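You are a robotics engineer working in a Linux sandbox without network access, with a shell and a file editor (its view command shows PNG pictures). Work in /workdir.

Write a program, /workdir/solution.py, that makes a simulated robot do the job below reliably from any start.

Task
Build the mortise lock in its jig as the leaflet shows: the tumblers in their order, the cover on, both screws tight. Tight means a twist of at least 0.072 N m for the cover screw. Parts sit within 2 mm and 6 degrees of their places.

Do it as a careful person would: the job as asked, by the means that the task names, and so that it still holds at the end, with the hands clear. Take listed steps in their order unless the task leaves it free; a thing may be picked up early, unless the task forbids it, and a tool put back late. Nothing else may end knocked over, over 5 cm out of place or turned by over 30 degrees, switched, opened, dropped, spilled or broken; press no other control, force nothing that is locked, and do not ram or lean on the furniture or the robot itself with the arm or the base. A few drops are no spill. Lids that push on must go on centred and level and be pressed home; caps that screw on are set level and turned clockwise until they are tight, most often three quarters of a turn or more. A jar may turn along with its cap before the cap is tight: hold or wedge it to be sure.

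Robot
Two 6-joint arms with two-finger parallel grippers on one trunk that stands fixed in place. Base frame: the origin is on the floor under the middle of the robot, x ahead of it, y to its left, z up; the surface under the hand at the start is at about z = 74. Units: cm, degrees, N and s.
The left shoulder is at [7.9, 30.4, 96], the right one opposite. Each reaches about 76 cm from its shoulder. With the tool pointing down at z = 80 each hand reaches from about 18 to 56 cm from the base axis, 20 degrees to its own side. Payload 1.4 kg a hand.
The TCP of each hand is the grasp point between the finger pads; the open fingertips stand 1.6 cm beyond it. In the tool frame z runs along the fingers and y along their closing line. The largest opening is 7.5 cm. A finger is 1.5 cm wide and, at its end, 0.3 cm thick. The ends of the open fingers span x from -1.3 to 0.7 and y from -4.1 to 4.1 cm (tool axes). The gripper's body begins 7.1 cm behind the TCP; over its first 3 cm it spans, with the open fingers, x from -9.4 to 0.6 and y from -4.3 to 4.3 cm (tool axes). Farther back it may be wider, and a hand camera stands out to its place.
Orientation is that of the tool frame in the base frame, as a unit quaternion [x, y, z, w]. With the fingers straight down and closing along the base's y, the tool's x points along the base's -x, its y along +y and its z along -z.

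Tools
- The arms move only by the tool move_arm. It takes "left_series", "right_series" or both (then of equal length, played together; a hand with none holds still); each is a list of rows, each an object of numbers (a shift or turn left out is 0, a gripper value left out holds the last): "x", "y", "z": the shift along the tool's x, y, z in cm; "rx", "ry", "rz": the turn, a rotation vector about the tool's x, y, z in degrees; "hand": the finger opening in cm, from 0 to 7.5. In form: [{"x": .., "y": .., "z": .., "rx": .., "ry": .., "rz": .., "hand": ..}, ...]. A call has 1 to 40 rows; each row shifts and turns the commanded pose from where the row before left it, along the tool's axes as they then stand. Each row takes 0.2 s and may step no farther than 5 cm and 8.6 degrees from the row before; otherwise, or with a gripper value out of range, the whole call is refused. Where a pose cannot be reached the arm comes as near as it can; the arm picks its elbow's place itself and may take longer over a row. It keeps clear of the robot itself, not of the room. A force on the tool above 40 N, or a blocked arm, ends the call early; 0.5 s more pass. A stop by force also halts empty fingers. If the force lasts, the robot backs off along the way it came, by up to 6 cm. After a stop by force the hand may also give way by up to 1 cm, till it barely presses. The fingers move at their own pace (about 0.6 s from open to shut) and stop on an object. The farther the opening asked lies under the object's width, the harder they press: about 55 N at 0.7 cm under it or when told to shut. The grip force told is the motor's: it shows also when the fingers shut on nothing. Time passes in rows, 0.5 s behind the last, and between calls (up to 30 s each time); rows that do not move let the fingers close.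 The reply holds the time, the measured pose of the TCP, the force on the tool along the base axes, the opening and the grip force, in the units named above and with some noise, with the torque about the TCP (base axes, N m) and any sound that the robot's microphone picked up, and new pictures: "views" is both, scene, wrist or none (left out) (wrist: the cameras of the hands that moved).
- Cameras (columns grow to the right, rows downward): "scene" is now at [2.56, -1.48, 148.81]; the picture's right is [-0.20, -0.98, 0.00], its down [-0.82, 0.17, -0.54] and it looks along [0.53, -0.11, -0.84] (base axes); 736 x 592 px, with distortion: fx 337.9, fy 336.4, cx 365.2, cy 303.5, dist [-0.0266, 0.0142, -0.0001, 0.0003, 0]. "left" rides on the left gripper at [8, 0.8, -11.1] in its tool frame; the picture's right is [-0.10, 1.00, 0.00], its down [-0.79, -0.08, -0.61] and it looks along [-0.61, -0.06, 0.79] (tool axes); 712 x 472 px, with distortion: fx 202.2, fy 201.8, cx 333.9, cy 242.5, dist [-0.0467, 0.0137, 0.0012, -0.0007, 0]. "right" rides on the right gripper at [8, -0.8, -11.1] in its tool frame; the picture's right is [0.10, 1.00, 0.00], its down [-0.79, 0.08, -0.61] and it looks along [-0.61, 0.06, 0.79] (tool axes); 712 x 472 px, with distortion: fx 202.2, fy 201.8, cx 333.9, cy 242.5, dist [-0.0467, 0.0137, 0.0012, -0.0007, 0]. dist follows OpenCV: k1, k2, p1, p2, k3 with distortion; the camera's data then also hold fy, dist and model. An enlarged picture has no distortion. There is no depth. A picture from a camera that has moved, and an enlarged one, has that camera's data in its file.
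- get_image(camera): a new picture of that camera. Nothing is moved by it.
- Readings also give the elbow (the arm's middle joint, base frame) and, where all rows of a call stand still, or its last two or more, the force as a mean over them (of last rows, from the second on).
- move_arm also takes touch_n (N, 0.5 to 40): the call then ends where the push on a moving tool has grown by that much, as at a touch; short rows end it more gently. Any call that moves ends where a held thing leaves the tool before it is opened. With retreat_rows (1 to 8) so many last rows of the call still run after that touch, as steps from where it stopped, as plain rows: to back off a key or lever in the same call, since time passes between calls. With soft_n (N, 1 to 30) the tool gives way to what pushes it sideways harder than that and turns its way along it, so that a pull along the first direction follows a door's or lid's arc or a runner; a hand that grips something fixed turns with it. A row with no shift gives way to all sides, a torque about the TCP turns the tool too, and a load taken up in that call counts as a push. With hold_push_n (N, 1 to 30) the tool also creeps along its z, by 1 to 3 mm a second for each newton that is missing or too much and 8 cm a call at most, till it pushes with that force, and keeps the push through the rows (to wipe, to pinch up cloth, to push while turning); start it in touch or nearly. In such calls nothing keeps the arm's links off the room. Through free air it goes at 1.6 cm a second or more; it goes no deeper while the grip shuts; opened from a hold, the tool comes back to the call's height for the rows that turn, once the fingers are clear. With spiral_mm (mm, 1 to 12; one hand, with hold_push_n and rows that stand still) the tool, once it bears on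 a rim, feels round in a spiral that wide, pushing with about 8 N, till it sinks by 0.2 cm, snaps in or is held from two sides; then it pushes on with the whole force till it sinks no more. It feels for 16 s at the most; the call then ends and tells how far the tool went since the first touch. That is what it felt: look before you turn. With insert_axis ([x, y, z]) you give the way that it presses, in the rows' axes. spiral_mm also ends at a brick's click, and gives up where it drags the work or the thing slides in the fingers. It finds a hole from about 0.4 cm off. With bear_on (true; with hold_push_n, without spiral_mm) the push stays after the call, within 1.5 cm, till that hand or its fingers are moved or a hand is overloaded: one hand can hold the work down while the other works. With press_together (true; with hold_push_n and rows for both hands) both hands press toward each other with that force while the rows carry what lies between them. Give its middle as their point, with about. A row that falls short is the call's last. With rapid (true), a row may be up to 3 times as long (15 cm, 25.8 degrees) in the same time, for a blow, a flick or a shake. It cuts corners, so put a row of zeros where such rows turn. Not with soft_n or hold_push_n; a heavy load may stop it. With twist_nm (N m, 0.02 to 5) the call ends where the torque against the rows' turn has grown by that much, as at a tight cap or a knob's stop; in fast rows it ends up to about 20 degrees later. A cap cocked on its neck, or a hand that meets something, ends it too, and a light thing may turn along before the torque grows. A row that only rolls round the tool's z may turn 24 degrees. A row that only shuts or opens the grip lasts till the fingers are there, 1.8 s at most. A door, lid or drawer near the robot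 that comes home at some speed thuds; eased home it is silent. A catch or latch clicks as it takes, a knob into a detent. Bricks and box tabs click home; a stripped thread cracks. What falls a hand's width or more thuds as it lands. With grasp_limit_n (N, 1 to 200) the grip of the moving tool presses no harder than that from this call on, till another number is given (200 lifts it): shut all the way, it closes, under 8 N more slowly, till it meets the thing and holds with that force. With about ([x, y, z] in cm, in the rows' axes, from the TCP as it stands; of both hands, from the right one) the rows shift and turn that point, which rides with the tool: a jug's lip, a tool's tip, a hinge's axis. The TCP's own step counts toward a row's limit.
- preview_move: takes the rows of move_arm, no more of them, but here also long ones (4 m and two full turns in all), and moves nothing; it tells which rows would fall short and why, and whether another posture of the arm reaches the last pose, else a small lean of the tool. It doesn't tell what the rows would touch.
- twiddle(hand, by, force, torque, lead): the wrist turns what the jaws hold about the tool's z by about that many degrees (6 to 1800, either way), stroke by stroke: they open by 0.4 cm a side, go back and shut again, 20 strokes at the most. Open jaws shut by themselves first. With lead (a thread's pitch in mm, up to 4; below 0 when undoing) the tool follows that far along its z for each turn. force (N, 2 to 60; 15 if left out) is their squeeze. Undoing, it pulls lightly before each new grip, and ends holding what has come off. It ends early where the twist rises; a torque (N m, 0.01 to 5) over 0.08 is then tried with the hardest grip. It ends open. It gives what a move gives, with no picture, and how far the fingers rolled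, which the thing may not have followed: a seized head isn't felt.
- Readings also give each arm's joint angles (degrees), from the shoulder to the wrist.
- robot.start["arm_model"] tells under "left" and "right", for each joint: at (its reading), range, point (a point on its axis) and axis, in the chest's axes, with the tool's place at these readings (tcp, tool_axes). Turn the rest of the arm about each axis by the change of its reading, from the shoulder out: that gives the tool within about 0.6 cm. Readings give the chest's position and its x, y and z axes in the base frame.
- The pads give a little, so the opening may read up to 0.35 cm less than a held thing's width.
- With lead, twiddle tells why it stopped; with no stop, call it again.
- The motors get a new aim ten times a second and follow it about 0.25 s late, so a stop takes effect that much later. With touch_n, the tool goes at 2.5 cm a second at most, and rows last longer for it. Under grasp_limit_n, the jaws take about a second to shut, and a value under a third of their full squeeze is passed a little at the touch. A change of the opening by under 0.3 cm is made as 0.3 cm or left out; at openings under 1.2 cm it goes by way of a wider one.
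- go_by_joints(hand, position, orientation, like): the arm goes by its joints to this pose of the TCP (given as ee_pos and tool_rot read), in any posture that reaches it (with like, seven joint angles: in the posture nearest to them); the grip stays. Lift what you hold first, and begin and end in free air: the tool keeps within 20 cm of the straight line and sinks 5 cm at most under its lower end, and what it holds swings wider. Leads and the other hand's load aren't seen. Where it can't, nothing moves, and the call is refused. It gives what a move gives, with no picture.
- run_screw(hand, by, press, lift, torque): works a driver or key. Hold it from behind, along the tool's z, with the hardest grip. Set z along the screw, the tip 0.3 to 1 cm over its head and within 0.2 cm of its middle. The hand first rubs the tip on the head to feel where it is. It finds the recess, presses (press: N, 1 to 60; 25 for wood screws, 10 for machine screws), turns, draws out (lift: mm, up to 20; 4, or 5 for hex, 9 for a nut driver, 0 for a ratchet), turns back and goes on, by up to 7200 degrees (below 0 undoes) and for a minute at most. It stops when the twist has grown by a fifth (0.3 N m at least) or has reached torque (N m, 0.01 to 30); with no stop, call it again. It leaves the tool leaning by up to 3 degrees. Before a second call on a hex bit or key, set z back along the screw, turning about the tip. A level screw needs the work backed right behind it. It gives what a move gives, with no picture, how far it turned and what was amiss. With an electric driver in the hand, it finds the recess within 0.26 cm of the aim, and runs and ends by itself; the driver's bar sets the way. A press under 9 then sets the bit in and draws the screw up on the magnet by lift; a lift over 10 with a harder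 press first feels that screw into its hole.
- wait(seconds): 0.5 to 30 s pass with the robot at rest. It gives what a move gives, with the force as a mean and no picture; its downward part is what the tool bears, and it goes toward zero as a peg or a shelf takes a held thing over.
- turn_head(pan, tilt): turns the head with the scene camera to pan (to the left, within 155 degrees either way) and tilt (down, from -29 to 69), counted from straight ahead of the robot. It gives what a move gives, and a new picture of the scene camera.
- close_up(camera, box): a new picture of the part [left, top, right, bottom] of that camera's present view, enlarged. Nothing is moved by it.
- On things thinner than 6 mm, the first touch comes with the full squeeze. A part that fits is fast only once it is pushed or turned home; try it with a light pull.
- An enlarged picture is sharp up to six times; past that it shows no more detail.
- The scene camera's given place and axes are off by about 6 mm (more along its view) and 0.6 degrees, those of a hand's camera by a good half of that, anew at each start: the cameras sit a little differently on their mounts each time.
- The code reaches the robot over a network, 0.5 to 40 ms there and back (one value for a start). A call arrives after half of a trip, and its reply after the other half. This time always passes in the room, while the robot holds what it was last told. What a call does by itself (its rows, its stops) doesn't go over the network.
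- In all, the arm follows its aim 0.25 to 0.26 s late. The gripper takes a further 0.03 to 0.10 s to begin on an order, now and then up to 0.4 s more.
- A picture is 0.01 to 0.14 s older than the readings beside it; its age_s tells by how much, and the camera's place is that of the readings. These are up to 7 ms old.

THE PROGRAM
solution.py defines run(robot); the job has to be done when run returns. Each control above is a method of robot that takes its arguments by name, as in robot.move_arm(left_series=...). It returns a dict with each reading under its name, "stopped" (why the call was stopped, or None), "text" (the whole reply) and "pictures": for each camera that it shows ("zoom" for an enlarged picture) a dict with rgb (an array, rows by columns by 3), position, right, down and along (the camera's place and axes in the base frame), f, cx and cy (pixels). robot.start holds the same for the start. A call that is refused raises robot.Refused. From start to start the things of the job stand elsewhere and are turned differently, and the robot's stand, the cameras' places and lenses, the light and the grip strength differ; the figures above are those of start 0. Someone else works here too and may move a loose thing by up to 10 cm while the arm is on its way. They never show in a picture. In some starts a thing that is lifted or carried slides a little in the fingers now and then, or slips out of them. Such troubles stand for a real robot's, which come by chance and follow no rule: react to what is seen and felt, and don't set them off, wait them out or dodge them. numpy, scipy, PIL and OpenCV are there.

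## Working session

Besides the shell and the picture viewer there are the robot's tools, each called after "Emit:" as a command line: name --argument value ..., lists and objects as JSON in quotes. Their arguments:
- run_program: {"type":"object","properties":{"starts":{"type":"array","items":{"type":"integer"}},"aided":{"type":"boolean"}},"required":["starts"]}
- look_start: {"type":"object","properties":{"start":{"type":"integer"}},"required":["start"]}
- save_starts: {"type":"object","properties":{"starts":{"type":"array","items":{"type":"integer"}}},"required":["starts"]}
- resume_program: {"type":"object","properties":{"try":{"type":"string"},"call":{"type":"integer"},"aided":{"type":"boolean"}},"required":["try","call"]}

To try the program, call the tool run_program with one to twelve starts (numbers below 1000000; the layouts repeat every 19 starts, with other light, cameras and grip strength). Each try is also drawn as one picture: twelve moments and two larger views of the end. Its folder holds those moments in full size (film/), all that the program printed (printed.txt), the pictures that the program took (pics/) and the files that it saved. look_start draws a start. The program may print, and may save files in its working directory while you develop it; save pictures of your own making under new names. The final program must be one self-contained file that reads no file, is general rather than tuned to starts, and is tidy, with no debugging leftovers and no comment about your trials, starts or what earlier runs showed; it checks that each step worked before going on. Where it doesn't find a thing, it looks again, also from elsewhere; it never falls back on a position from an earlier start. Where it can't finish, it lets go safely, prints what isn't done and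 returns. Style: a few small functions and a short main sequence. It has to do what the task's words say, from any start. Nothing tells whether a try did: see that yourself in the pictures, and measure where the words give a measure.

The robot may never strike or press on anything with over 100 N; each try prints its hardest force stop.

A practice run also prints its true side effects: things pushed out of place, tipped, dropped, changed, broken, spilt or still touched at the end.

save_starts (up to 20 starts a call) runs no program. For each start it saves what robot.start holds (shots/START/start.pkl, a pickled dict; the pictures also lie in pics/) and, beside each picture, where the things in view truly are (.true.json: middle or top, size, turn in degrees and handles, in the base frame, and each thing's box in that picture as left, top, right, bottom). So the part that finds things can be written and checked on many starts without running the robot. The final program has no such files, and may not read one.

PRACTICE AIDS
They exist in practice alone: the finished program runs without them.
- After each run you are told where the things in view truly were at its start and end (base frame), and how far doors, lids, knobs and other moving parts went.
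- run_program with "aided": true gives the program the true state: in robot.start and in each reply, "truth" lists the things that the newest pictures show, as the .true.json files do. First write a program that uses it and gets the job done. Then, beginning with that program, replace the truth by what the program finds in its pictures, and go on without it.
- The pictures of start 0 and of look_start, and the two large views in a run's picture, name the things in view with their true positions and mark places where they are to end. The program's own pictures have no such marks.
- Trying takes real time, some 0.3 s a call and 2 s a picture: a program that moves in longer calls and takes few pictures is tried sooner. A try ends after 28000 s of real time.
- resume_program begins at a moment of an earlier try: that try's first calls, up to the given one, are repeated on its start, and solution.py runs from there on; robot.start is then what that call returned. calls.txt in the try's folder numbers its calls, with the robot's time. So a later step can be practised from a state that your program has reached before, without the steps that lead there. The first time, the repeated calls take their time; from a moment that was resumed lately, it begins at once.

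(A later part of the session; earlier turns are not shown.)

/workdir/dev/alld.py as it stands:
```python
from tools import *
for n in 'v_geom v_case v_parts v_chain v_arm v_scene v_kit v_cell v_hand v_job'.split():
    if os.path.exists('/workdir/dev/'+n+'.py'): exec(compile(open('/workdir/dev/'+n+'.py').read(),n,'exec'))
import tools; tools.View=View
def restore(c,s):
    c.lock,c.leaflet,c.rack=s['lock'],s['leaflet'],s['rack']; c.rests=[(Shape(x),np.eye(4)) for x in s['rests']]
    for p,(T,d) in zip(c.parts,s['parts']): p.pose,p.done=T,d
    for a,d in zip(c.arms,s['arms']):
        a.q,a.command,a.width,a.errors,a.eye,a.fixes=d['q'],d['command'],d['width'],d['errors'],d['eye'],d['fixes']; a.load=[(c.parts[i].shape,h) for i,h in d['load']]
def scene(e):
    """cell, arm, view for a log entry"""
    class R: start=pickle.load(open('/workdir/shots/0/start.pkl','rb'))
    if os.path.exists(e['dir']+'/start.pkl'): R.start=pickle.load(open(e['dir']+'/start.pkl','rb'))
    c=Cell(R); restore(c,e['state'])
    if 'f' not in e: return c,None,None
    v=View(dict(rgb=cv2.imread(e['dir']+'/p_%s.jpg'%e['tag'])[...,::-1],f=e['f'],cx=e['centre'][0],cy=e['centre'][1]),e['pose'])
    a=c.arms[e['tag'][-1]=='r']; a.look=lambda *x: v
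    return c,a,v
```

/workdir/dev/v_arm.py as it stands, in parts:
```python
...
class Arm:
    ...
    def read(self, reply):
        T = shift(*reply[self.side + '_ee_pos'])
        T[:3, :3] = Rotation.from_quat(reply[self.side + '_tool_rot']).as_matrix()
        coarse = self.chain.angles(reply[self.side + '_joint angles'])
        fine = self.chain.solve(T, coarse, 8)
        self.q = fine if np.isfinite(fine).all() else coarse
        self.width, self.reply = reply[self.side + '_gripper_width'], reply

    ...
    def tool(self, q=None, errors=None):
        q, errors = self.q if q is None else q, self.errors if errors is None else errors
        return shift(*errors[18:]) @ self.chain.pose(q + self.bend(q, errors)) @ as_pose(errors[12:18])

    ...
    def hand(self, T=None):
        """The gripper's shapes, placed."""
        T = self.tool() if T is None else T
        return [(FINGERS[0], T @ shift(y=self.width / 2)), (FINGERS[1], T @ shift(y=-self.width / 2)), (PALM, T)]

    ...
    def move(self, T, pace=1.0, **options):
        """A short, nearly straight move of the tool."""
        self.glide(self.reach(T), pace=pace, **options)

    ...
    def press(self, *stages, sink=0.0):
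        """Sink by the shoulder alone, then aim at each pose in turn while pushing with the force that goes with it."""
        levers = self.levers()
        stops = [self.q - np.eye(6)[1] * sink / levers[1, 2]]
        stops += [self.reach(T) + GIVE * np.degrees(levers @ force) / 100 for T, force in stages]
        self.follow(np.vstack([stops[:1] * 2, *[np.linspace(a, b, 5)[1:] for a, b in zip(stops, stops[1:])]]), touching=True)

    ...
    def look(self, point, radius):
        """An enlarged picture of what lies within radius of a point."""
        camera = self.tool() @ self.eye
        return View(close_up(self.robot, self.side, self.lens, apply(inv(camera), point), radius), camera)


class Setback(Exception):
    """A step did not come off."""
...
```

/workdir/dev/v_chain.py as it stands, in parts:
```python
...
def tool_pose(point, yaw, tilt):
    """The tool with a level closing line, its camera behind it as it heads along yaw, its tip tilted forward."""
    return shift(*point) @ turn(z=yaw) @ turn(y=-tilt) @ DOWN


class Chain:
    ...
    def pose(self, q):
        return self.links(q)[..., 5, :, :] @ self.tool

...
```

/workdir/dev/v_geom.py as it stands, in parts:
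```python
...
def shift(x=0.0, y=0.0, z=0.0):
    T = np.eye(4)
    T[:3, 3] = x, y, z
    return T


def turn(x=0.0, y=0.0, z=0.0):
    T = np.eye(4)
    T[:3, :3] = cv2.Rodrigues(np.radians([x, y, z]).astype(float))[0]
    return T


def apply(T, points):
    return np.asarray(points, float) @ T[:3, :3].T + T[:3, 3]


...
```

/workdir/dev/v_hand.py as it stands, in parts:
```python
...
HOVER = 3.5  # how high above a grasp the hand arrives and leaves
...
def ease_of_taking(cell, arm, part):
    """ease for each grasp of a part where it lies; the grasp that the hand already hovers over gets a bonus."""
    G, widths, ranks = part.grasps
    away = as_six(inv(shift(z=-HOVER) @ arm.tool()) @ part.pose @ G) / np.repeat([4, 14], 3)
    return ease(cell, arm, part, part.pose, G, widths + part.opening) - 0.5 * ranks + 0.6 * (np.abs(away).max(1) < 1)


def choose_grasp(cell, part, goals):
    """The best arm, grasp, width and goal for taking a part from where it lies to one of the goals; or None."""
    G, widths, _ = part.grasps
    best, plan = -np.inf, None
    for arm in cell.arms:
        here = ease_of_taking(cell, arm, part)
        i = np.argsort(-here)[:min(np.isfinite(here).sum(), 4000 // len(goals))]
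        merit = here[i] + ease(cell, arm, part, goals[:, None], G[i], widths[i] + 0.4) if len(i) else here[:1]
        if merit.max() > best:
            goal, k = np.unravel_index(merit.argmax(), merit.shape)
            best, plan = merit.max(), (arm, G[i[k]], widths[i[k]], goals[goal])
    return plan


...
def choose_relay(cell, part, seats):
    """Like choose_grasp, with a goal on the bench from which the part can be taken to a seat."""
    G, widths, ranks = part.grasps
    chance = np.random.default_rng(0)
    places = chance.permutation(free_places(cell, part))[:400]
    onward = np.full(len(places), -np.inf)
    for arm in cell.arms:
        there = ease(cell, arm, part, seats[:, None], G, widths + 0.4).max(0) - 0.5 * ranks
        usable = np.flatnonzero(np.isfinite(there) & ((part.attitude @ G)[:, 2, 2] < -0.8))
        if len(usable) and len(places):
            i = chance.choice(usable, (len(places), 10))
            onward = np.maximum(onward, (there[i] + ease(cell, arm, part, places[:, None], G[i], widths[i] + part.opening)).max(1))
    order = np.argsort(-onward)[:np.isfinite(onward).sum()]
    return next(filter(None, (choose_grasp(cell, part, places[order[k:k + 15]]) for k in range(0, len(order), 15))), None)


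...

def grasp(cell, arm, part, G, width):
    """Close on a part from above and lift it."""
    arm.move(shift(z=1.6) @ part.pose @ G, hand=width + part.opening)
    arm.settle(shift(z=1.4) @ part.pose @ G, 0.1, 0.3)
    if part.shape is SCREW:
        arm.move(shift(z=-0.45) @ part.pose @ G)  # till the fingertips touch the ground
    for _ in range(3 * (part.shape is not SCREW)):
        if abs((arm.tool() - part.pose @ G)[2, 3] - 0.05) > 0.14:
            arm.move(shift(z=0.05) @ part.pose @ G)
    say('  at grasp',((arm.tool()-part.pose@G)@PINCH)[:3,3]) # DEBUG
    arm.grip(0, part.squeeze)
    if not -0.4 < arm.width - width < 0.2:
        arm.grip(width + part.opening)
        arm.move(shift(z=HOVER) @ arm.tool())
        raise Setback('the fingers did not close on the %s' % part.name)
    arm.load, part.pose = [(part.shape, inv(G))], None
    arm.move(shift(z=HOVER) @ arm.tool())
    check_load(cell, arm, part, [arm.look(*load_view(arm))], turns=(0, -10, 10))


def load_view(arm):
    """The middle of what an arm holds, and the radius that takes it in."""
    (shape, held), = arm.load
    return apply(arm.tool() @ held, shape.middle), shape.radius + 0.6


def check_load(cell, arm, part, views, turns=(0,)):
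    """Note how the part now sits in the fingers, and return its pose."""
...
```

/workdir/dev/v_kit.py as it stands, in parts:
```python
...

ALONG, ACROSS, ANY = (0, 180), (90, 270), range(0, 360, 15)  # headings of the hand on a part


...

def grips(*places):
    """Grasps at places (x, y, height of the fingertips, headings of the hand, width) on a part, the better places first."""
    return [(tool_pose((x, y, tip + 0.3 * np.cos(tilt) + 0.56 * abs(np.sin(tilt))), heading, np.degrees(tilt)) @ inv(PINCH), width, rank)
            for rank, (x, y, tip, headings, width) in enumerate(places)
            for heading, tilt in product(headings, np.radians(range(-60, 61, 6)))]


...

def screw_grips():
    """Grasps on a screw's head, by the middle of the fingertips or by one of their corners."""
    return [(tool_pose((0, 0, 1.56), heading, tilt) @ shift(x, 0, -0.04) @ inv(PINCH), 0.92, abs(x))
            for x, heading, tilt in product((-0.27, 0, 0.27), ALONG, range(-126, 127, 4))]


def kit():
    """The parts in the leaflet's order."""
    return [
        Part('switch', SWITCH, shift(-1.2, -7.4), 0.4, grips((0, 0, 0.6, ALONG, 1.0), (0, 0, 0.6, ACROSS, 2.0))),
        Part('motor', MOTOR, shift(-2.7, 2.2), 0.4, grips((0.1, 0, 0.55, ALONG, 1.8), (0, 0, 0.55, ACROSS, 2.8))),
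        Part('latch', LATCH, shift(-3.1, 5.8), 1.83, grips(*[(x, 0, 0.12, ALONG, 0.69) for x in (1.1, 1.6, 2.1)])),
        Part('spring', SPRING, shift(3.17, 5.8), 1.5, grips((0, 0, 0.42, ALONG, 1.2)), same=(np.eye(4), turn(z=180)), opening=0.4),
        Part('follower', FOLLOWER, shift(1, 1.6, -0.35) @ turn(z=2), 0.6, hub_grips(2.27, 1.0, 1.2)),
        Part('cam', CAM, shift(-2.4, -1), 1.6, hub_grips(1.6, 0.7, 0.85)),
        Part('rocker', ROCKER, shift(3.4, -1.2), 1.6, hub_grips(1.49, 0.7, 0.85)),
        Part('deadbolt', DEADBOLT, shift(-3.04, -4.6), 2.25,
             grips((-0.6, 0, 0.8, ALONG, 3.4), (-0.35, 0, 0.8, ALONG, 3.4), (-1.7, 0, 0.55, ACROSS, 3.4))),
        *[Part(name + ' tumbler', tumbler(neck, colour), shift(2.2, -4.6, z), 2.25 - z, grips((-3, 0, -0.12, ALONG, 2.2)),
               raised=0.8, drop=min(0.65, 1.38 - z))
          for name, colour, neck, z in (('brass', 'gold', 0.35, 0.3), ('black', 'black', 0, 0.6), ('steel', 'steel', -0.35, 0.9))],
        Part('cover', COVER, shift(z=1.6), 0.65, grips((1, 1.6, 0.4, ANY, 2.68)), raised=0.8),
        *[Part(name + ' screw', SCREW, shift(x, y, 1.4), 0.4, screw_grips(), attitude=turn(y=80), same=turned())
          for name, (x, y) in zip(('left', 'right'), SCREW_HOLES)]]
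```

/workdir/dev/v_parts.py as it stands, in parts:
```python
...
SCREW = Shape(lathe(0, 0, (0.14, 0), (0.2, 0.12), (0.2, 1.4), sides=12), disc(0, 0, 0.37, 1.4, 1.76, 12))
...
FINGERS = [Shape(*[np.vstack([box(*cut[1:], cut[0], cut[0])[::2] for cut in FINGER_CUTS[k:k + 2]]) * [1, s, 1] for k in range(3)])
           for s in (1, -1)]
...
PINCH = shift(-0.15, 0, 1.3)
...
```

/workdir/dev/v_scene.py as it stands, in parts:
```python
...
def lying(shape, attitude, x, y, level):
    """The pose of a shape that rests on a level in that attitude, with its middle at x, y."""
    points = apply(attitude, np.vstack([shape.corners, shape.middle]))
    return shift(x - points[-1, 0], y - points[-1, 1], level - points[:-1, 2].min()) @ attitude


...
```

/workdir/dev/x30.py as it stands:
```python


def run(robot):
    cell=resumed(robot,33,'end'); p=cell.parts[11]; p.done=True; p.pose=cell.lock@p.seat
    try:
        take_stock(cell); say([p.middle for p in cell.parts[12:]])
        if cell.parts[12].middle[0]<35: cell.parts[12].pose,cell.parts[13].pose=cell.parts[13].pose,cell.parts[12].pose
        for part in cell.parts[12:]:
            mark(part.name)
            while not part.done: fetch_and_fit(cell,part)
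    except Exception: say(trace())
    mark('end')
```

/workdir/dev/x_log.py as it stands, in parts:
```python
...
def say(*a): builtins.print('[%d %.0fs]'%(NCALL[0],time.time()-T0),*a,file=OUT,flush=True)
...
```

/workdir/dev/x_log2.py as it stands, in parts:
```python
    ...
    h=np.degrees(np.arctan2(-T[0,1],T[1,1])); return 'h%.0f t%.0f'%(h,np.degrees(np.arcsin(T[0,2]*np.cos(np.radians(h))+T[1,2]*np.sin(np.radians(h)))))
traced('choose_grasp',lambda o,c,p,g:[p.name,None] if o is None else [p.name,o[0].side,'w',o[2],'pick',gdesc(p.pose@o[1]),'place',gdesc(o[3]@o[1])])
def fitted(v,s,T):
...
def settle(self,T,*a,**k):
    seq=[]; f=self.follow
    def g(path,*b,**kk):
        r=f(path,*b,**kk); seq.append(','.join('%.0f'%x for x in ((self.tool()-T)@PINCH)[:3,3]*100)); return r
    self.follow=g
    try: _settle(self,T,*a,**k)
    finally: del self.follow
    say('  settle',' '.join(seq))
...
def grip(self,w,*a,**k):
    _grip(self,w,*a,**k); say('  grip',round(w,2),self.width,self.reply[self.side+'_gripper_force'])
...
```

```bash
cd /workdir/dev; python3 - <<'EOF'
s=open('v_kit.py').read()
s=s.replace("ALONG, ACROSS, ANY = (0, 180), (90, 270), range(0, 360, 15)  # headings of the hand on a part",
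"ALONG, ACROSS, ANY = (0, 180), (90, 270), range(0, 360, 15)  # headings of the hand on a part\nSPARE = 3  # grasps of this rank only serve to move a part about on the bench")
s=s.replace('''def grips(*places):
    """Grasps at places (x, y, height of the fingertips, headings of the hand, width) on a part, the better places first."""''','''def grips(*places, first=0):
    """Grasps at places (x, y, height of the fingertips, headings of the hand, width) on a part, ranked in this order."""''').replace("in enumerate(places)","in enumerate(places, first)")
a=s.index("def screw_grips"); b=s.index("def kit")
s=s[:a]+'''def screw_grips():
    """Grasps on a screw's head with its tip towards the hand's camera, and spare ones for a screw that lies."""
    return [(tool_pose((0, 0, 1.56), 180, tilt) @ shift(0.25, 0, -0.03) @ inv(PINCH), 0.92, 0) for tilt in range(42, 63, 2)] + [
        (turn(y=-80) @ shift(z=-0.03) @ G, width, rank)
        for G, width, rank in grips((1.3, 0, 0, ALONG, 0.92), (0.9, 0, 0, ACROSS, 1.8), first=SPARE)]


'''+s[b:]
s=s.replace("grips(*[(x, 0, 0.12, ALONG, 0.69) for x in (1.1, 1.6, 2.1)])),","grips(*[(x, 0, 0.12, ALONG, 0.69) for x in (1.1, 1.6, 2.1)],\n                                                           (-1.2, 0, 0.3, ALONG, 2.4), (4.6, 0, 0.75, ACROSS, 0.39))),")
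s=s.replace("grips((0, 0, 0.42, ALONG, 1.2)), same","grips((0, 0, 0.42, ALONG, 1.2)) + grips((0, 0, 0.42, ACROSS, 2.8), first=SPARE),\n             same")
open('v_kit.py','w').write(s)

s=open('v_hand.py').read()
s=s.replace('''def choose_grasp(cell, part, goals):
    """The best arm, grasp, width and goal for taking a part from where it lies to one of the goals; or None."""
    G, widths, _ = part.grasps''','''def choose_grasp(cell, part, goals, spare=False):
    """The best arm, grasp, width and goal for taking a part from where it lies to one of the goals; or None."""
    G, widths, ranks = part.grasps''').replace("here = ease_of_taking(cell, arm, part)\n","here = np.where(spare | (ranks < SPARE), ease_of_taking(cell, arm, part), -np.inf)\n")
s=s.replace("np.isfinite(there) & ((part.attitude @ G)[:, 2, 2] < -0.8))","np.isfinite(there) & (ranks < SPARE))").replace("places[order[k:k + 15]])","places[order[k:k + 15]], True)")
a=s.index("def grasp("); b=s.index("def load_view")
s=s[:a]+'''def feel_for_screw(arm, part, G):
    """Touch the ground beside a screw, and put the screw on that level along the line on which it was seen."""
    head = apply(part.pose, [0, 0, 1.56])
    sight = head - (arm.tool() @ arm.eye)[:3, 3]
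    arm.move(shift(z=1.0) @ part.pose @ G)
    arm.press(sink=1.9)
    ground = min(apply(T, shape.corners)[:, 2].min() for shape, T in arm.hand()[:2]) - 0.05
    say('  ground',ground,head[2]) # DEBUG
    part.pose = shift(*sight * (ground + 0.42 - head[2]) / sight[2]) @ part.pose
    arm.move(shift(z=1.6) @ part.pose @ G)


def grasp(cell, arm, part, G, width):
    """Close on a part from above and lift it."""
    depth = 0.05
    if part.shape is SCREW:
        feel_for_screw(arm, part, G)
        depth = -0.25
    arm.move(shift(z=1.6) @ part.pose @ G, hand=width + part.opening)
    arm.settle(shift(z=1.4) @ part.pose @ G, 0.1, 0.3)
    for _ in range(3):
        arm.move(shift(z=depth) @ part.pose @ G)
        if depth - 0.14 < (arm.tool() - part.pose @ G)[2, 3] < 0.19:
            break
    say('  at grasp',((arm.tool()-part.pose@G)@PINCH)[:3,3]) # DEBUG
    arm.grip(0, part.squeeze)
    if not max(width - 0.4, 0.15) < arm.width < width + 0.2:
        arm.grip(width + part.opening)
        arm.move(shift(z=HOVER) @ arm.tool())
        raise Setback('the fingers did not close on the %s' % part.name)
    arm.load, part.pose = [(part.shape, inv(G))], None
    arm.move(shift(z=HOVER) @ arm.tool())
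    check_load(cell, arm, part, [arm.look(*load_view(arm))], turns=(0, -10, 10))


'''+s[b:]
open('v_hand.py','w').write(s)
s=open('x_log2.py').read()
s=s.replace("lambda o,c,p,g:[p.name,None]","lambda o,c,p,g,*a:[p.name,None]")
open('x_log2.py','w').write(s)
EOF
cat > t8.py <<'EOF'
from alld import *
p=kit()[12]; G,w,r=p.grasps; print(len(G),np.bincount(r))
P=lying(SCREW,p.attitude,0,0,0)
for g in G[::3]:
    T=P@g; print(np.degrees(np.arcsin(T[0,2])).round(), apply(inv(T),apply(P,[[0,0,1.56],[0,0,0]])).ravel(), apply(T,FINGERS[0].corners)[:,2].min().round(2))
EOF
python3 t8.py
```

```text
95 [11  0  0 42 42]
-58.0 [-0.4    0.     1.33   0.644  0.     2.489] -3.63
-52.0 [-0.4   -0.     1.33   0.759 -0.     2.374] -4.12
-46.0 [-0.4    0.     1.33   0.862  0.     2.247] -4.56
-40.0 [-0.4   -0.     1.33   0.951 -0.     2.11 ] -4.95
-54.0 [-0.555  0.     1.302  0.129  0.     2.704] -3.0
-36.0 [-0.5    0.     1.38   0.583  0.     2.502] 0.14
-18.0 [-0.423  0.     1.377  0.954  0.     2.109] 0.14
0.0 [-0.386  0.     1.299  1.15   0.     1.57 ] 0.15
18.0 [-0.326  0.     1.523  1.219  0.     1.306] 0.15
36.0 [-0.182  0.     1.658  1.22   0.     0.974] 0.15
54.0 [-0.023  0.     1.684  1.099  0.     0.601] 0.15
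54.0 [-0.277 -0.     1.684 -1.399  0.     0.601] -3.0
36.0 [-0.118 -0.     1.658 -1.52   0.     0.974] 0.14
18.0 [ 0.026 -0.     1.523 -1.519  0.     1.306] 0.14
-0.0 [ 0.086 -0.     1.299 -1.45   0.     1.57 ] 0.15
-18.0 [ 0.123 -0.     1.377 -1.254  0.     2.109] 0.15
-36.0 [ 0.2   -0.     1.38  -0.883  0.     2.502] 0.15
-54.0 [ 0.255 -0.     1.302 -0.429  0.     2.704] 0.15
-0.0 [-0.416 -0.636  1.493 -0.635  0.9    1.652] -3.0
-0.0 [-0.309 -0.636  1.519 -0.469  0.9    1.738] 0.14
-0.0 [-0.199 -0.636  1.45  -0.282  0.9    1.707] 0.14
-0.0 [-0.15  -0.636  1.299 -0.15   0.9    1.57 ] 0.15
0.0 [-0.101 -0.636  1.45  -0.018  0.9    1.707] 0.15
0.0 [ 0.009 -0.636  1.519  0.169  0.9    1.738] 0.15
0.0 [ 0.116 -0.636  1.493  0.335  0.9    1.652] 0.15
0.0 [-0.416  0.636  1.493 -0.635 -0.9    1.652] -3.0
0.0 [-0.309  0.636  1.519 -0.469 -0.9    1.738] 0.14
0.0 [-0.199  0.636  1.45  -0.282 -0.9    1.707] 0.14
-0.0 [-0.15   0.636  1.299 -0.15  -0.9    1.57 ] 0.15
-0.0 [-0.101  0.636  1.45  -0.018 -0.9    1.707] 0.15
-0.0 [ 0.009  0.636  1.519  0.169 -0.9    1.738] 0.15
-0.0 [ 0.116  0.636  1.493  0.335 -0.9    1.652] 0.15
```

```bash
cd /workdir/dev; wc -l v_*.py x30.py x_log.py x_log2.py; cat v_geom.py
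```

```text
  170 v_arm.py
   37 v_case.py
  154 v_cell.py
   74 v_chain.py
  371 v_geom.py
  273 v_hand.py
   10 v_job.py
   70 v_kit.py
   65 v_parts.py
  148 v_scene.py
   12 x30.py
   52 x_log.py
   47 x_log2.py
 1483 total
from functools import cached_property
from itertools import product

import cv2
import numpy as np
from numpy.linalg import inv
from scipy.optimize import least_squares
from scipy.spatial import ConvexHull
from scipy.spatial.transform import Rotation


# ---------------------------------------------------------------- poses (4 x 4 matrices, cm and degrees)

def shift(x=0.0, y=0.0, z=0.0):
    T = np.eye(4)
    T[:3, 3] = x, y, z
    return T


def turn(x=0.0, y=0.0, z=0.0):
    T = np.eye(4)
    T[:3, :3] = cv2.Rodrigues(np.radians([x, y, z]).astype(float))[0]
    return T


def apply(T, points):
    return np.asarray(points, float) @ T[:3, :3].T + T[:3, 3]


def carry(T, balls):
    """Balls (x, y, z, radius) under each of a stack of poses."""
    points = balls[..., :3] @ T[..., :3, :3].swapaxes(-1, -2) + T[..., None, :3, 3]
    return np.concatenate([points, np.broadcast_to(balls[..., 3:4], (*points.shape[:-1], 1))], -1)


def rotvec(T):
    return Rotation.from_matrix(T[..., :3, :3]).as_rotvec(degrees=True)


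def as_pose(six):
    return shift(*six[:3]) @ turn(*six[3:])


def as_six(T):
    return np.concatenate([T[..., :3, 3], rotvec(T)], -1)


def yaw_of(T):
    return np.degrees(np.arctan2(T[1, 0] - T[0, 1], T[0, 0] + T[1, 1]))


def wrap(angle):
    return (angle + 180) % 360 - 180


def norm(v):
    return float(np.linalg.norm(v))


# ---------------------------------------------------------------- shapes made of convex pieces

def box(x0, x1, y0, y1, z0, z1):
    return np.array([(x, y, z) for x in (x0, x1) for y in (y0, y1) for z in (z0, z1)], float)


def lathe(x, y, *rings, sides=24):
    """Upright round body through rings given as (radius, z)."""
    a = np.arange(sides) * 2 * np.pi / sides
    return np.vstack([np.c_[x + r * np.cos(a), y + r * np.sin(a), np.full(sides, z)] for r, z in rings])


def disc(x, y, r, z0, z1, sides=24):
    return lathe(x, y, (r, z0), (r, z1), sides=sides)


def rod(*rings, sides=16):
    """Round body along x through rings given as (radius, x)."""
    return lathe(0, 0, *rings, sides=sides)[:, [2, 0, 1]]


def plate(outline, z0, z1):
    return np.array([(x, y, z) for x, y in outline for z in (z0, z1)], float)


def hull(points):
    """Face planes of a convex piece, and its edges with the normals to either side."""
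    h = ConvexHull(points)
    ends, normals = [], []
    for i, (corners, others) in enumerate(zip(h.simplices, h.neighbors)):
        for k, j in enumerate(others):
            if i < j and h.equations[i, :3] @ h.equations[j, :3] < 0.9999:
                ends.append(np.delete(corners, k))
                normals.append((h.equations[i, :3], h.equations[j, :3]))
    return np.unique(h.equations.round(6), axis=0), np.array(ends), np.array(normals)


def ray_span(planes, points, eye):
    """The stretch of each sight line, from the point (0) to the eye (1), that lies inside a convex piece."""
    height = points @ planes[:, :3].T + planes[:, 3]
    slope = planes[:, :3] @ eye + planes[:, 3] - height
    t = -height / np.where(np.abs(slope) < 1e-9, 1e-9, slope)
    return np.where(slope < 0, t, 0).max(1).clip(0), np.where(slope >= 0, t, 1).min(1).clip(None, 1)


class Shape:
    """A rigid thing. Each piece is a cloud of corner points, or a tuple of such a cloud and the holes in it.

    colours names each piece's colour; the last name also goes for the remaining pieces.
    """

    def __init__(self, *pieces, colours='grey'):
        self.colours = (colours.split() + colours.split()[-1:] * len(pieces))[:len(pieces)]
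        self.pieces, self.clouds = [], []
        corners, ends, normals, hollow = [], [], [], []
        for piece in pieces:
            clouds = piece if isinstance(piece, tuple) else (piece,)
            self.clouds.append(clouds)
            self.pieces.append([])
            for k, cloud in enumerate(clouds):
                planes, e, n = hull(cloud)
                self.pieces[-1].append(planes)
                ends.append(e + sum(map(len, corners)))
                normals.append(n)
                hollow += [k > 0] * len(e)
                corners.append(cloud)
        self.corners, self.ends, self.normals = np.vstack(corners), np.vstack(ends), np.vstack(normals)
        self.hollow = np.array(hollow)
        self.crease = (self.normals[:, 0] * self.normals[:, 1]).sum(1) < 0.85
        self.points = np.insert(self.corners, 3, 0, 1)  # the corners as balls without size
        self.middle = (self.corners.min(0) + self.corners.max(0)) / 2
        self.radius = np.linalg.norm(self.corners - self.middle, axis=1).max()

    def hides(self, points, eye, slack=0.03):
        """Which points (in the shape's frame) the shape hides from the eye; the eye's own housing does not count."""
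        hidden = np.zeros(len(points), bool)
        sight = eye - points
        reach = np.linalg.norm(sight, axis=1)
        sight /= reach[:, None]
        for (body, *holes), (cloud, *_) in zip(self.pieces, self.clouds):
            middle = cloud.mean(0)
            near = np.linalg.norm(np.cross(middle - points, sight), axis=1) < np.linalg.norm(cloud - middle, axis=1).max()
            i = np.flatnonzero(near & ~hidden)
            if len(i):
                a, b = ray_span(body, points[i], eye)
                inside = (b - a).clip(0) * (b < 1)
                for hole in holes:
                    c, d = ray_span(hole, points[i], eye)
                    inside -= (np.minimum(b, d) - np.maximum(a, c)).clip(0)
                hidden[i] = (inside * reach[i] > 0.001) & (b * reach[i] > slack)
        return hidden

    def gaps(self, points, reach):
        """At least how far points (in the shape's frame) are from the shape, up to reach; negative inside it."""
        gap = np.full(len(points), float(reach))
        near = np.flatnonzero(np.linalg.norm(points - self.middle, axis=1) < self.radius + reach)
        for (planes, *_), (cloud, *_) in zip(self.pieces, self.clouds):
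            i = near[((points[near] > cloud.min(0) - reach) & (points[near] < cloud.max(0) + reach)).all(1)]
            gap[i] = np.minimum(gap[i], (points[i] @ planes[:, :3].T + planes[:, 3]).max(1))
        return gap

    def samples(self, eye, spacing):
        """Places on the edges that face the eye: corner numbers and the fraction between them."""
        a, b = self.corners[self.ends[:, 0]], self.corners[self.ends[:, 1]]
        facing = np.einsum('ekj,ej->ek', self.normals, eye - a) > 0
        shown = np.where(self.hollow, self.crease, (facing[:, 0] != facing[:, 1]) | self.crease & facing[:, 0])
        total = np.r_[0, np.cumsum(np.linalg.norm(b - a, axis=1) * shown)]
        along = np.arange(spacing / 2, total[-1], spacing)
        e = np.searchsorted(total, along) - 1
        return self.ends[e], ((along - total[e]) / (total[e + 1] - total[e]))[:, None]

    def edges(self, eye, spacing):
        """Visible edge points and their directions."""
        ends, t = self.samples(eye, spacing)
        a, b = self.corners[ends[:, 0]], self.corners[ends[:, 1]]
        points = a + t * (b - a)
        seen = ~self.hides(points, eye)
        return points[seen], ((b - a) / np.linalg.norm(b - a, axis=1)[:, None])[seen]


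def clearance(items, balls, reach=3.0):
    """For each set of balls (x, y, z, radius), its least gap to the placed shapes, up to reach."""
    flat = balls.reshape(-1, 4)
    gap = np.full(len(flat), reach)
    for (shape, T), chosen in product(items, (flat[:, 3] == 0, flat[:, 3] > 0)):
        radii = flat[chosen, 3]
        gap[chosen] = np.minimum(gap[chosen], shape.gaps(apply(inv(T), flat[chosen, :3]), reach + radii.max(initial=0)) - radii)
    return gap.reshape(balls.shape[:-1]).min(-1)


# ---------------------------------------------------------------- pictures and edge fitting

# log(red / green) and log(blue / green) of the colours on the bench
HUES = dict(mat=(-0.49, -0.25), blue=(-0.4, 0.47), grey=(0, 0), green=(-1.0, -0.62), red=(0.9, -0.1), gold=(0.15, -0.6))


class View:
    """An undistorted picture with its camera's pose."""

    def __init__(self, picture, pose=None):
        self.rgb = np.ascontiguousarray(picture['rgb'])
        self.f, self.centre = picture['f'], np.array([picture['cx'], picture['cy']])
        self.size = np.array(self.rgb.shape[1::-1])
        self.pose = camera_pose(picture) if pose is None else pose

    @cached_property
    def smooth(self):
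        return cv2.GaussianBlur(np.sqrt(self.rgb.astype(np.float32) + 12) * 16, (0, 0), 0.9)

    @cached_property
    def colours(self):
        """A mask for each colour's name. Glare passes for gold too, and grey takes in all from black to white."""
        rgb = cv2.GaussianBlur(self.rgb, (0, 0), 0.8)
        log, light = np.log(rgb + np.float32(8)), rgb.max(2)
        u, v = log[..., 0] - log[..., 1], log[..., 2] - log[..., 1]
        nearest = np.argmin([(u - a) ** 2 + (v - b) ** 2 for a, b in HUES.values()], 0)
        masks = {name: nearest == k for k, name in enumerate(HUES)}
        grey = masks['grey'] | (light < 28) & (nearest < 2)
        return dict(masks, grey=grey, black=grey & (light < 85), dark=grey & (light < 150), steel=grey & (light > 70),
                    white=grey & (light > 130), gold=masks['gold'] | grey & (light > 200) & (v < -0.12), ground=nearest < 2)

    def pixels(self, points):
        v = apply(inv(self.pose), points)
        return v[..., :2] / np.maximum(v[..., 2:], 0.1) * self.f + self.centre

    def sight(self, pixels):
        flat = (np.asarray(pixels, float) - self.centre) / self.f
        return np.concatenate([flat, np.ones_like(flat[..., :1])], -1) @ self.pose[:3, :3].T

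    def on_level(self, pixels, z):
        ray = self.sight(pixels)
        return self.pose[:3, 3] + ray * (z - self.pose[2, 3]) / ray[..., 2:]

    def holds(self, pixels, margin=3):
        return ((pixels > margin) & (pixels < self.size - 1 - margin)).all(-1)

    def scale(self, point):
        """Pixels per cm at a point."""
        return self.f / max(apply(inv(self.pose), point)[2], 1.0)

    def steps(self, pixels, normals, reach):
        """Strength of the colour step at each whole offset along the normals."""
        offsets = np.arange(-reach - 1, reach + 2)
        line = pixels[:, None] + offsets[None, :, None] * normals[:, None]
        across = normals[:, None, ::-1] * [1, -1]
        profile = sum(cv2.remap(self.smooth, (line + k * across).astype(np.float32), None, cv2.INTER_LINEAR,
                                borderMode=cv2.BORDER_REPLICATE) for k in (-2, 0, 2)) / 3
        return np.linalg.norm(profile[:, 2:] - profile[:, :-2], axis=2) / 2


def camera_pose(picture):
    T = shift(*picture['position'])
    T[:3, :3] = Rotation.from_matrix(np.c_[picture['right'], picture['down'], picture['along']]).as_matrix()
    return T


def image_normals(view, points, directions):
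    pixels = view.pixels(points)
    tangent = view.pixels(points + 0.01 * directions) - pixels
    return pixels, tangent[:, ::-1] * [1, -1] / (np.linalg.norm(tangent, axis=1)[:, None] + 1e-9)


def edge_candidates(view, pixels, normals, reach, keep=5):
    """Offsets and strengths of the clearest picture edges across each model edge point."""
    step = view.steps(pixels, normals, reach)
    left, mid, right = step[:, :-2], step[:, 1:-1], step[:, 2:]
    offset = np.arange(1 - reach, reach) + (0.5 * (right - left) / np.maximum(2 * mid - left - right, 1e-6)).clip(-1, 1)
    strength = ((mid >= left) & (mid > right)) * mid ** 2 / (mid ** 2 + 25) * mid ** 0.25 / 2
    best = np.argsort(-strength, axis=1)[:, :keep]
    return np.take_along_axis(offset, best, 1), np.take_along_axis(strength, best, 1)


def visible_edges(view, items, blockers=(), spacing=5):
    """Edge points and directions (base frame) of placed shapes that the view shows past the blockers."""
    eye, points, directions = view.pose[:3, 3], [], []
    for shape, T in items:
        P, D = shape.edges(apply(inv(T), eye), spacing / view.scale(apply(T, shape.middle)))
        P, D = apply(T, P), D @ T[:3, :3].T
        seen = view.holds(view.pixels(P))
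        for other, U in [*items, *blockers]:
            if other is not shape or U is not T:
                seen[seen] = ~other.hides(apply(inv(U), P[seen]), apply(inv(U), eye))
        points.append(P[seen])
        directions.append(D[seen])
    return np.vstack(points), np.vstack(directions)


def moved(M, items):
    return [(shape, M @ T) for shape, T in items]


def edge_field(view, shrink):
    """Direction of the picture's edges, as doubled angles weighted by a saturating strength."""
    small = cv2.resize(view.smooth, None, fx=1 / shrink, fy=1 / shrink, interpolation=cv2.INTER_AREA)
    gx, gy = cv2.Sobel(small, -1, 1, 0) / 8, cv2.Sobel(small, -1, 0, 1) / 8
    xx, yy, xy = (gx * gx).sum(2), (gy * gy).sum(2), (gx * gy).sum(2)
    return cv2.GaussianBlur(np.dstack([xx - yy, 2 * xy]) / (xx + yy + 30)[..., None], (0, 0), 0.8)


def slide_match(field, shrink, pixels, normals, reach):
    """The best shift (pixels) of edge points over an edge field, and how well they then agree."""
    spots = np.round((pixels + 0.5) / shrink - 0.5).astype(int)
    low, r = spots.min(0), int(reach / shrink) + 1
    width, height = spots.max(0) - low + 1
    stamp = np.zeros((height, width, 2), np.float32)
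    np.add.at(stamp, (spots[:, 1] - low[1], spots[:, 0] - low[0]),
              np.c_[normals[:, 0] ** 2 - normals[:, 1] ** 2, 2 * normals[:, 0] * normals[:, 1]])
    area = cv2.warpAffine(field, np.array([[1.0, 0, r - low[0]], [0, 1, r - low[1]]]), (width + 2 * r, height + 2 * r),
                          flags=cv2.INTER_NEAREST)
    _, best, _, at = cv2.minMaxLoc(cv2.matchTemplate(area, stamp, cv2.TM_CCORR))
    return (np.array(at) - r) * shrink, best / len(pixels)


def search(view, items, reach, blockers=(), rolls=(0,), zooms=(1,)):
    """A rigid shift (base frame) that lays placed shapes onto the picture, within reach cm across the view."""
    P, D = visible_edges(view, items, blockers, 4)
    if len(P) < 12:
        return np.eye(4)
    middle, eye = P.mean(0), view.pose[:3, 3]
    scale, sight = view.scale(middle), (middle - eye) / norm(middle - eye)
    shrink = int(np.clip(round(scale / 22), 2, 4))
    field, best = edge_field(view, shrink), (-1, None)
    for roll in rolls:
        for zoom in zooms:
            M = shift(*(eye + (middle - eye) / zoom)) @ turn(*(sight * roll)) @ shift(*-middle)
            offset, score = slide_match(field, shrink, *image_normals(view, apply(M, P), D @ M[:3, :3].T), reach * scale)
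            best = max(best, (score, shift(*view.pose[:3, :2] @ offset / scale / zoom) @ M), key=lambda b: b[0])
    return best[1]


def fit(views, items, frame, slack, spread=4.0, blockers=(), expected=None):
    """Move placed shapes as one until their edges lie on the pictures' edges, starting about spread pixels off.

    slack is how far (three shifts, three turns, along the axes of frame) they may be from where they are
    expected. Returns the move (base frame) and how well their edges are found (0 to 1).
    """
    M, stiffness = np.eye(4), np.diag(1 / np.square(slack))
    expected = frame if expected is None else expected
    for wide, narrow in (spread, spread / 2), (spread / 2, 1.2), (1.5, 1.0):
        F, J, offset, strength = M @ frame, [], [], []
        for view in views:
            P, D = visible_edges(view, moved(M, items), blockers)
            if len(P):
                pixels, normals = image_normals(view, P, D)
                G = np.stack([((view.pixels(P + axis * 1e-3) - pixels) * normals).sum(1) * 1e3 for axis in F[:3, :3].T], 1)
                J.append(np.c_[G, np.radians(np.cross(apply(inv(F), P), G))])
                o, s = edge_candidates(view, pixels, normals, int(2.5 * wide + 3))
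                offset.append(o)
                strength.append(s)
        if sum(map(len, J)) < 12:
            return M, 0.0
        J, offset, strength, x = np.vstack(J), np.vstack(offset), np.vstack(strength), np.zeros(6)
        pull = stiffness @ as_six(inv(expected) @ F)
        for sigma in np.geomspace(wide, narrow, 14):
            like = strength * np.exp(-0.5 * ((offset - (J @ x)[:, None]) / sigma) ** 2)
            total = like.sum(1)
            w = total / (total + 0.35) / (1 + sigma) ** 2
            A = J.T @ (J * w[:, None]) + stiffness
            x = np.linalg.solve(A, J.T @ (w * (like * offset).sum(1) / (total + 1e-9)) - pull)
        M = F @ as_pose(x) @ inv(frame)
    return M, float(np.mean(total / (total + 0.1)))


def locate(views, items, frame, slack, blockers, reach, turns=(np.eye(4),), spread=5, **scope):
    """Like fit, but tried also from the best matches within reach cm, for each of some turns about the frame's origin."""
    turns = [shift(*frame[:3, 3]) @ rotation @ shift(*-frame[:3, 3]) for rotation in turns]
    starts = [search(views[0], moved(M, items), reach, blockers, **scope) @ M for M in turns]
    if norm((starts[0] @ frame - frame)[:3, 3]) * views[0].scale(frame[:3, 3]) > spread:
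        starts.insert(0, np.eye(4))
    fits = [fit(views, moved(M, items), M @ frame, slack, spread, blockers, frame) for M in starts]
    k = np.argmax([quality + 0.02 * (k == 0) for k, (_, quality) in enumerate(fits)])
    return fits[k][0] @ starts[k], fits[k][1]
```

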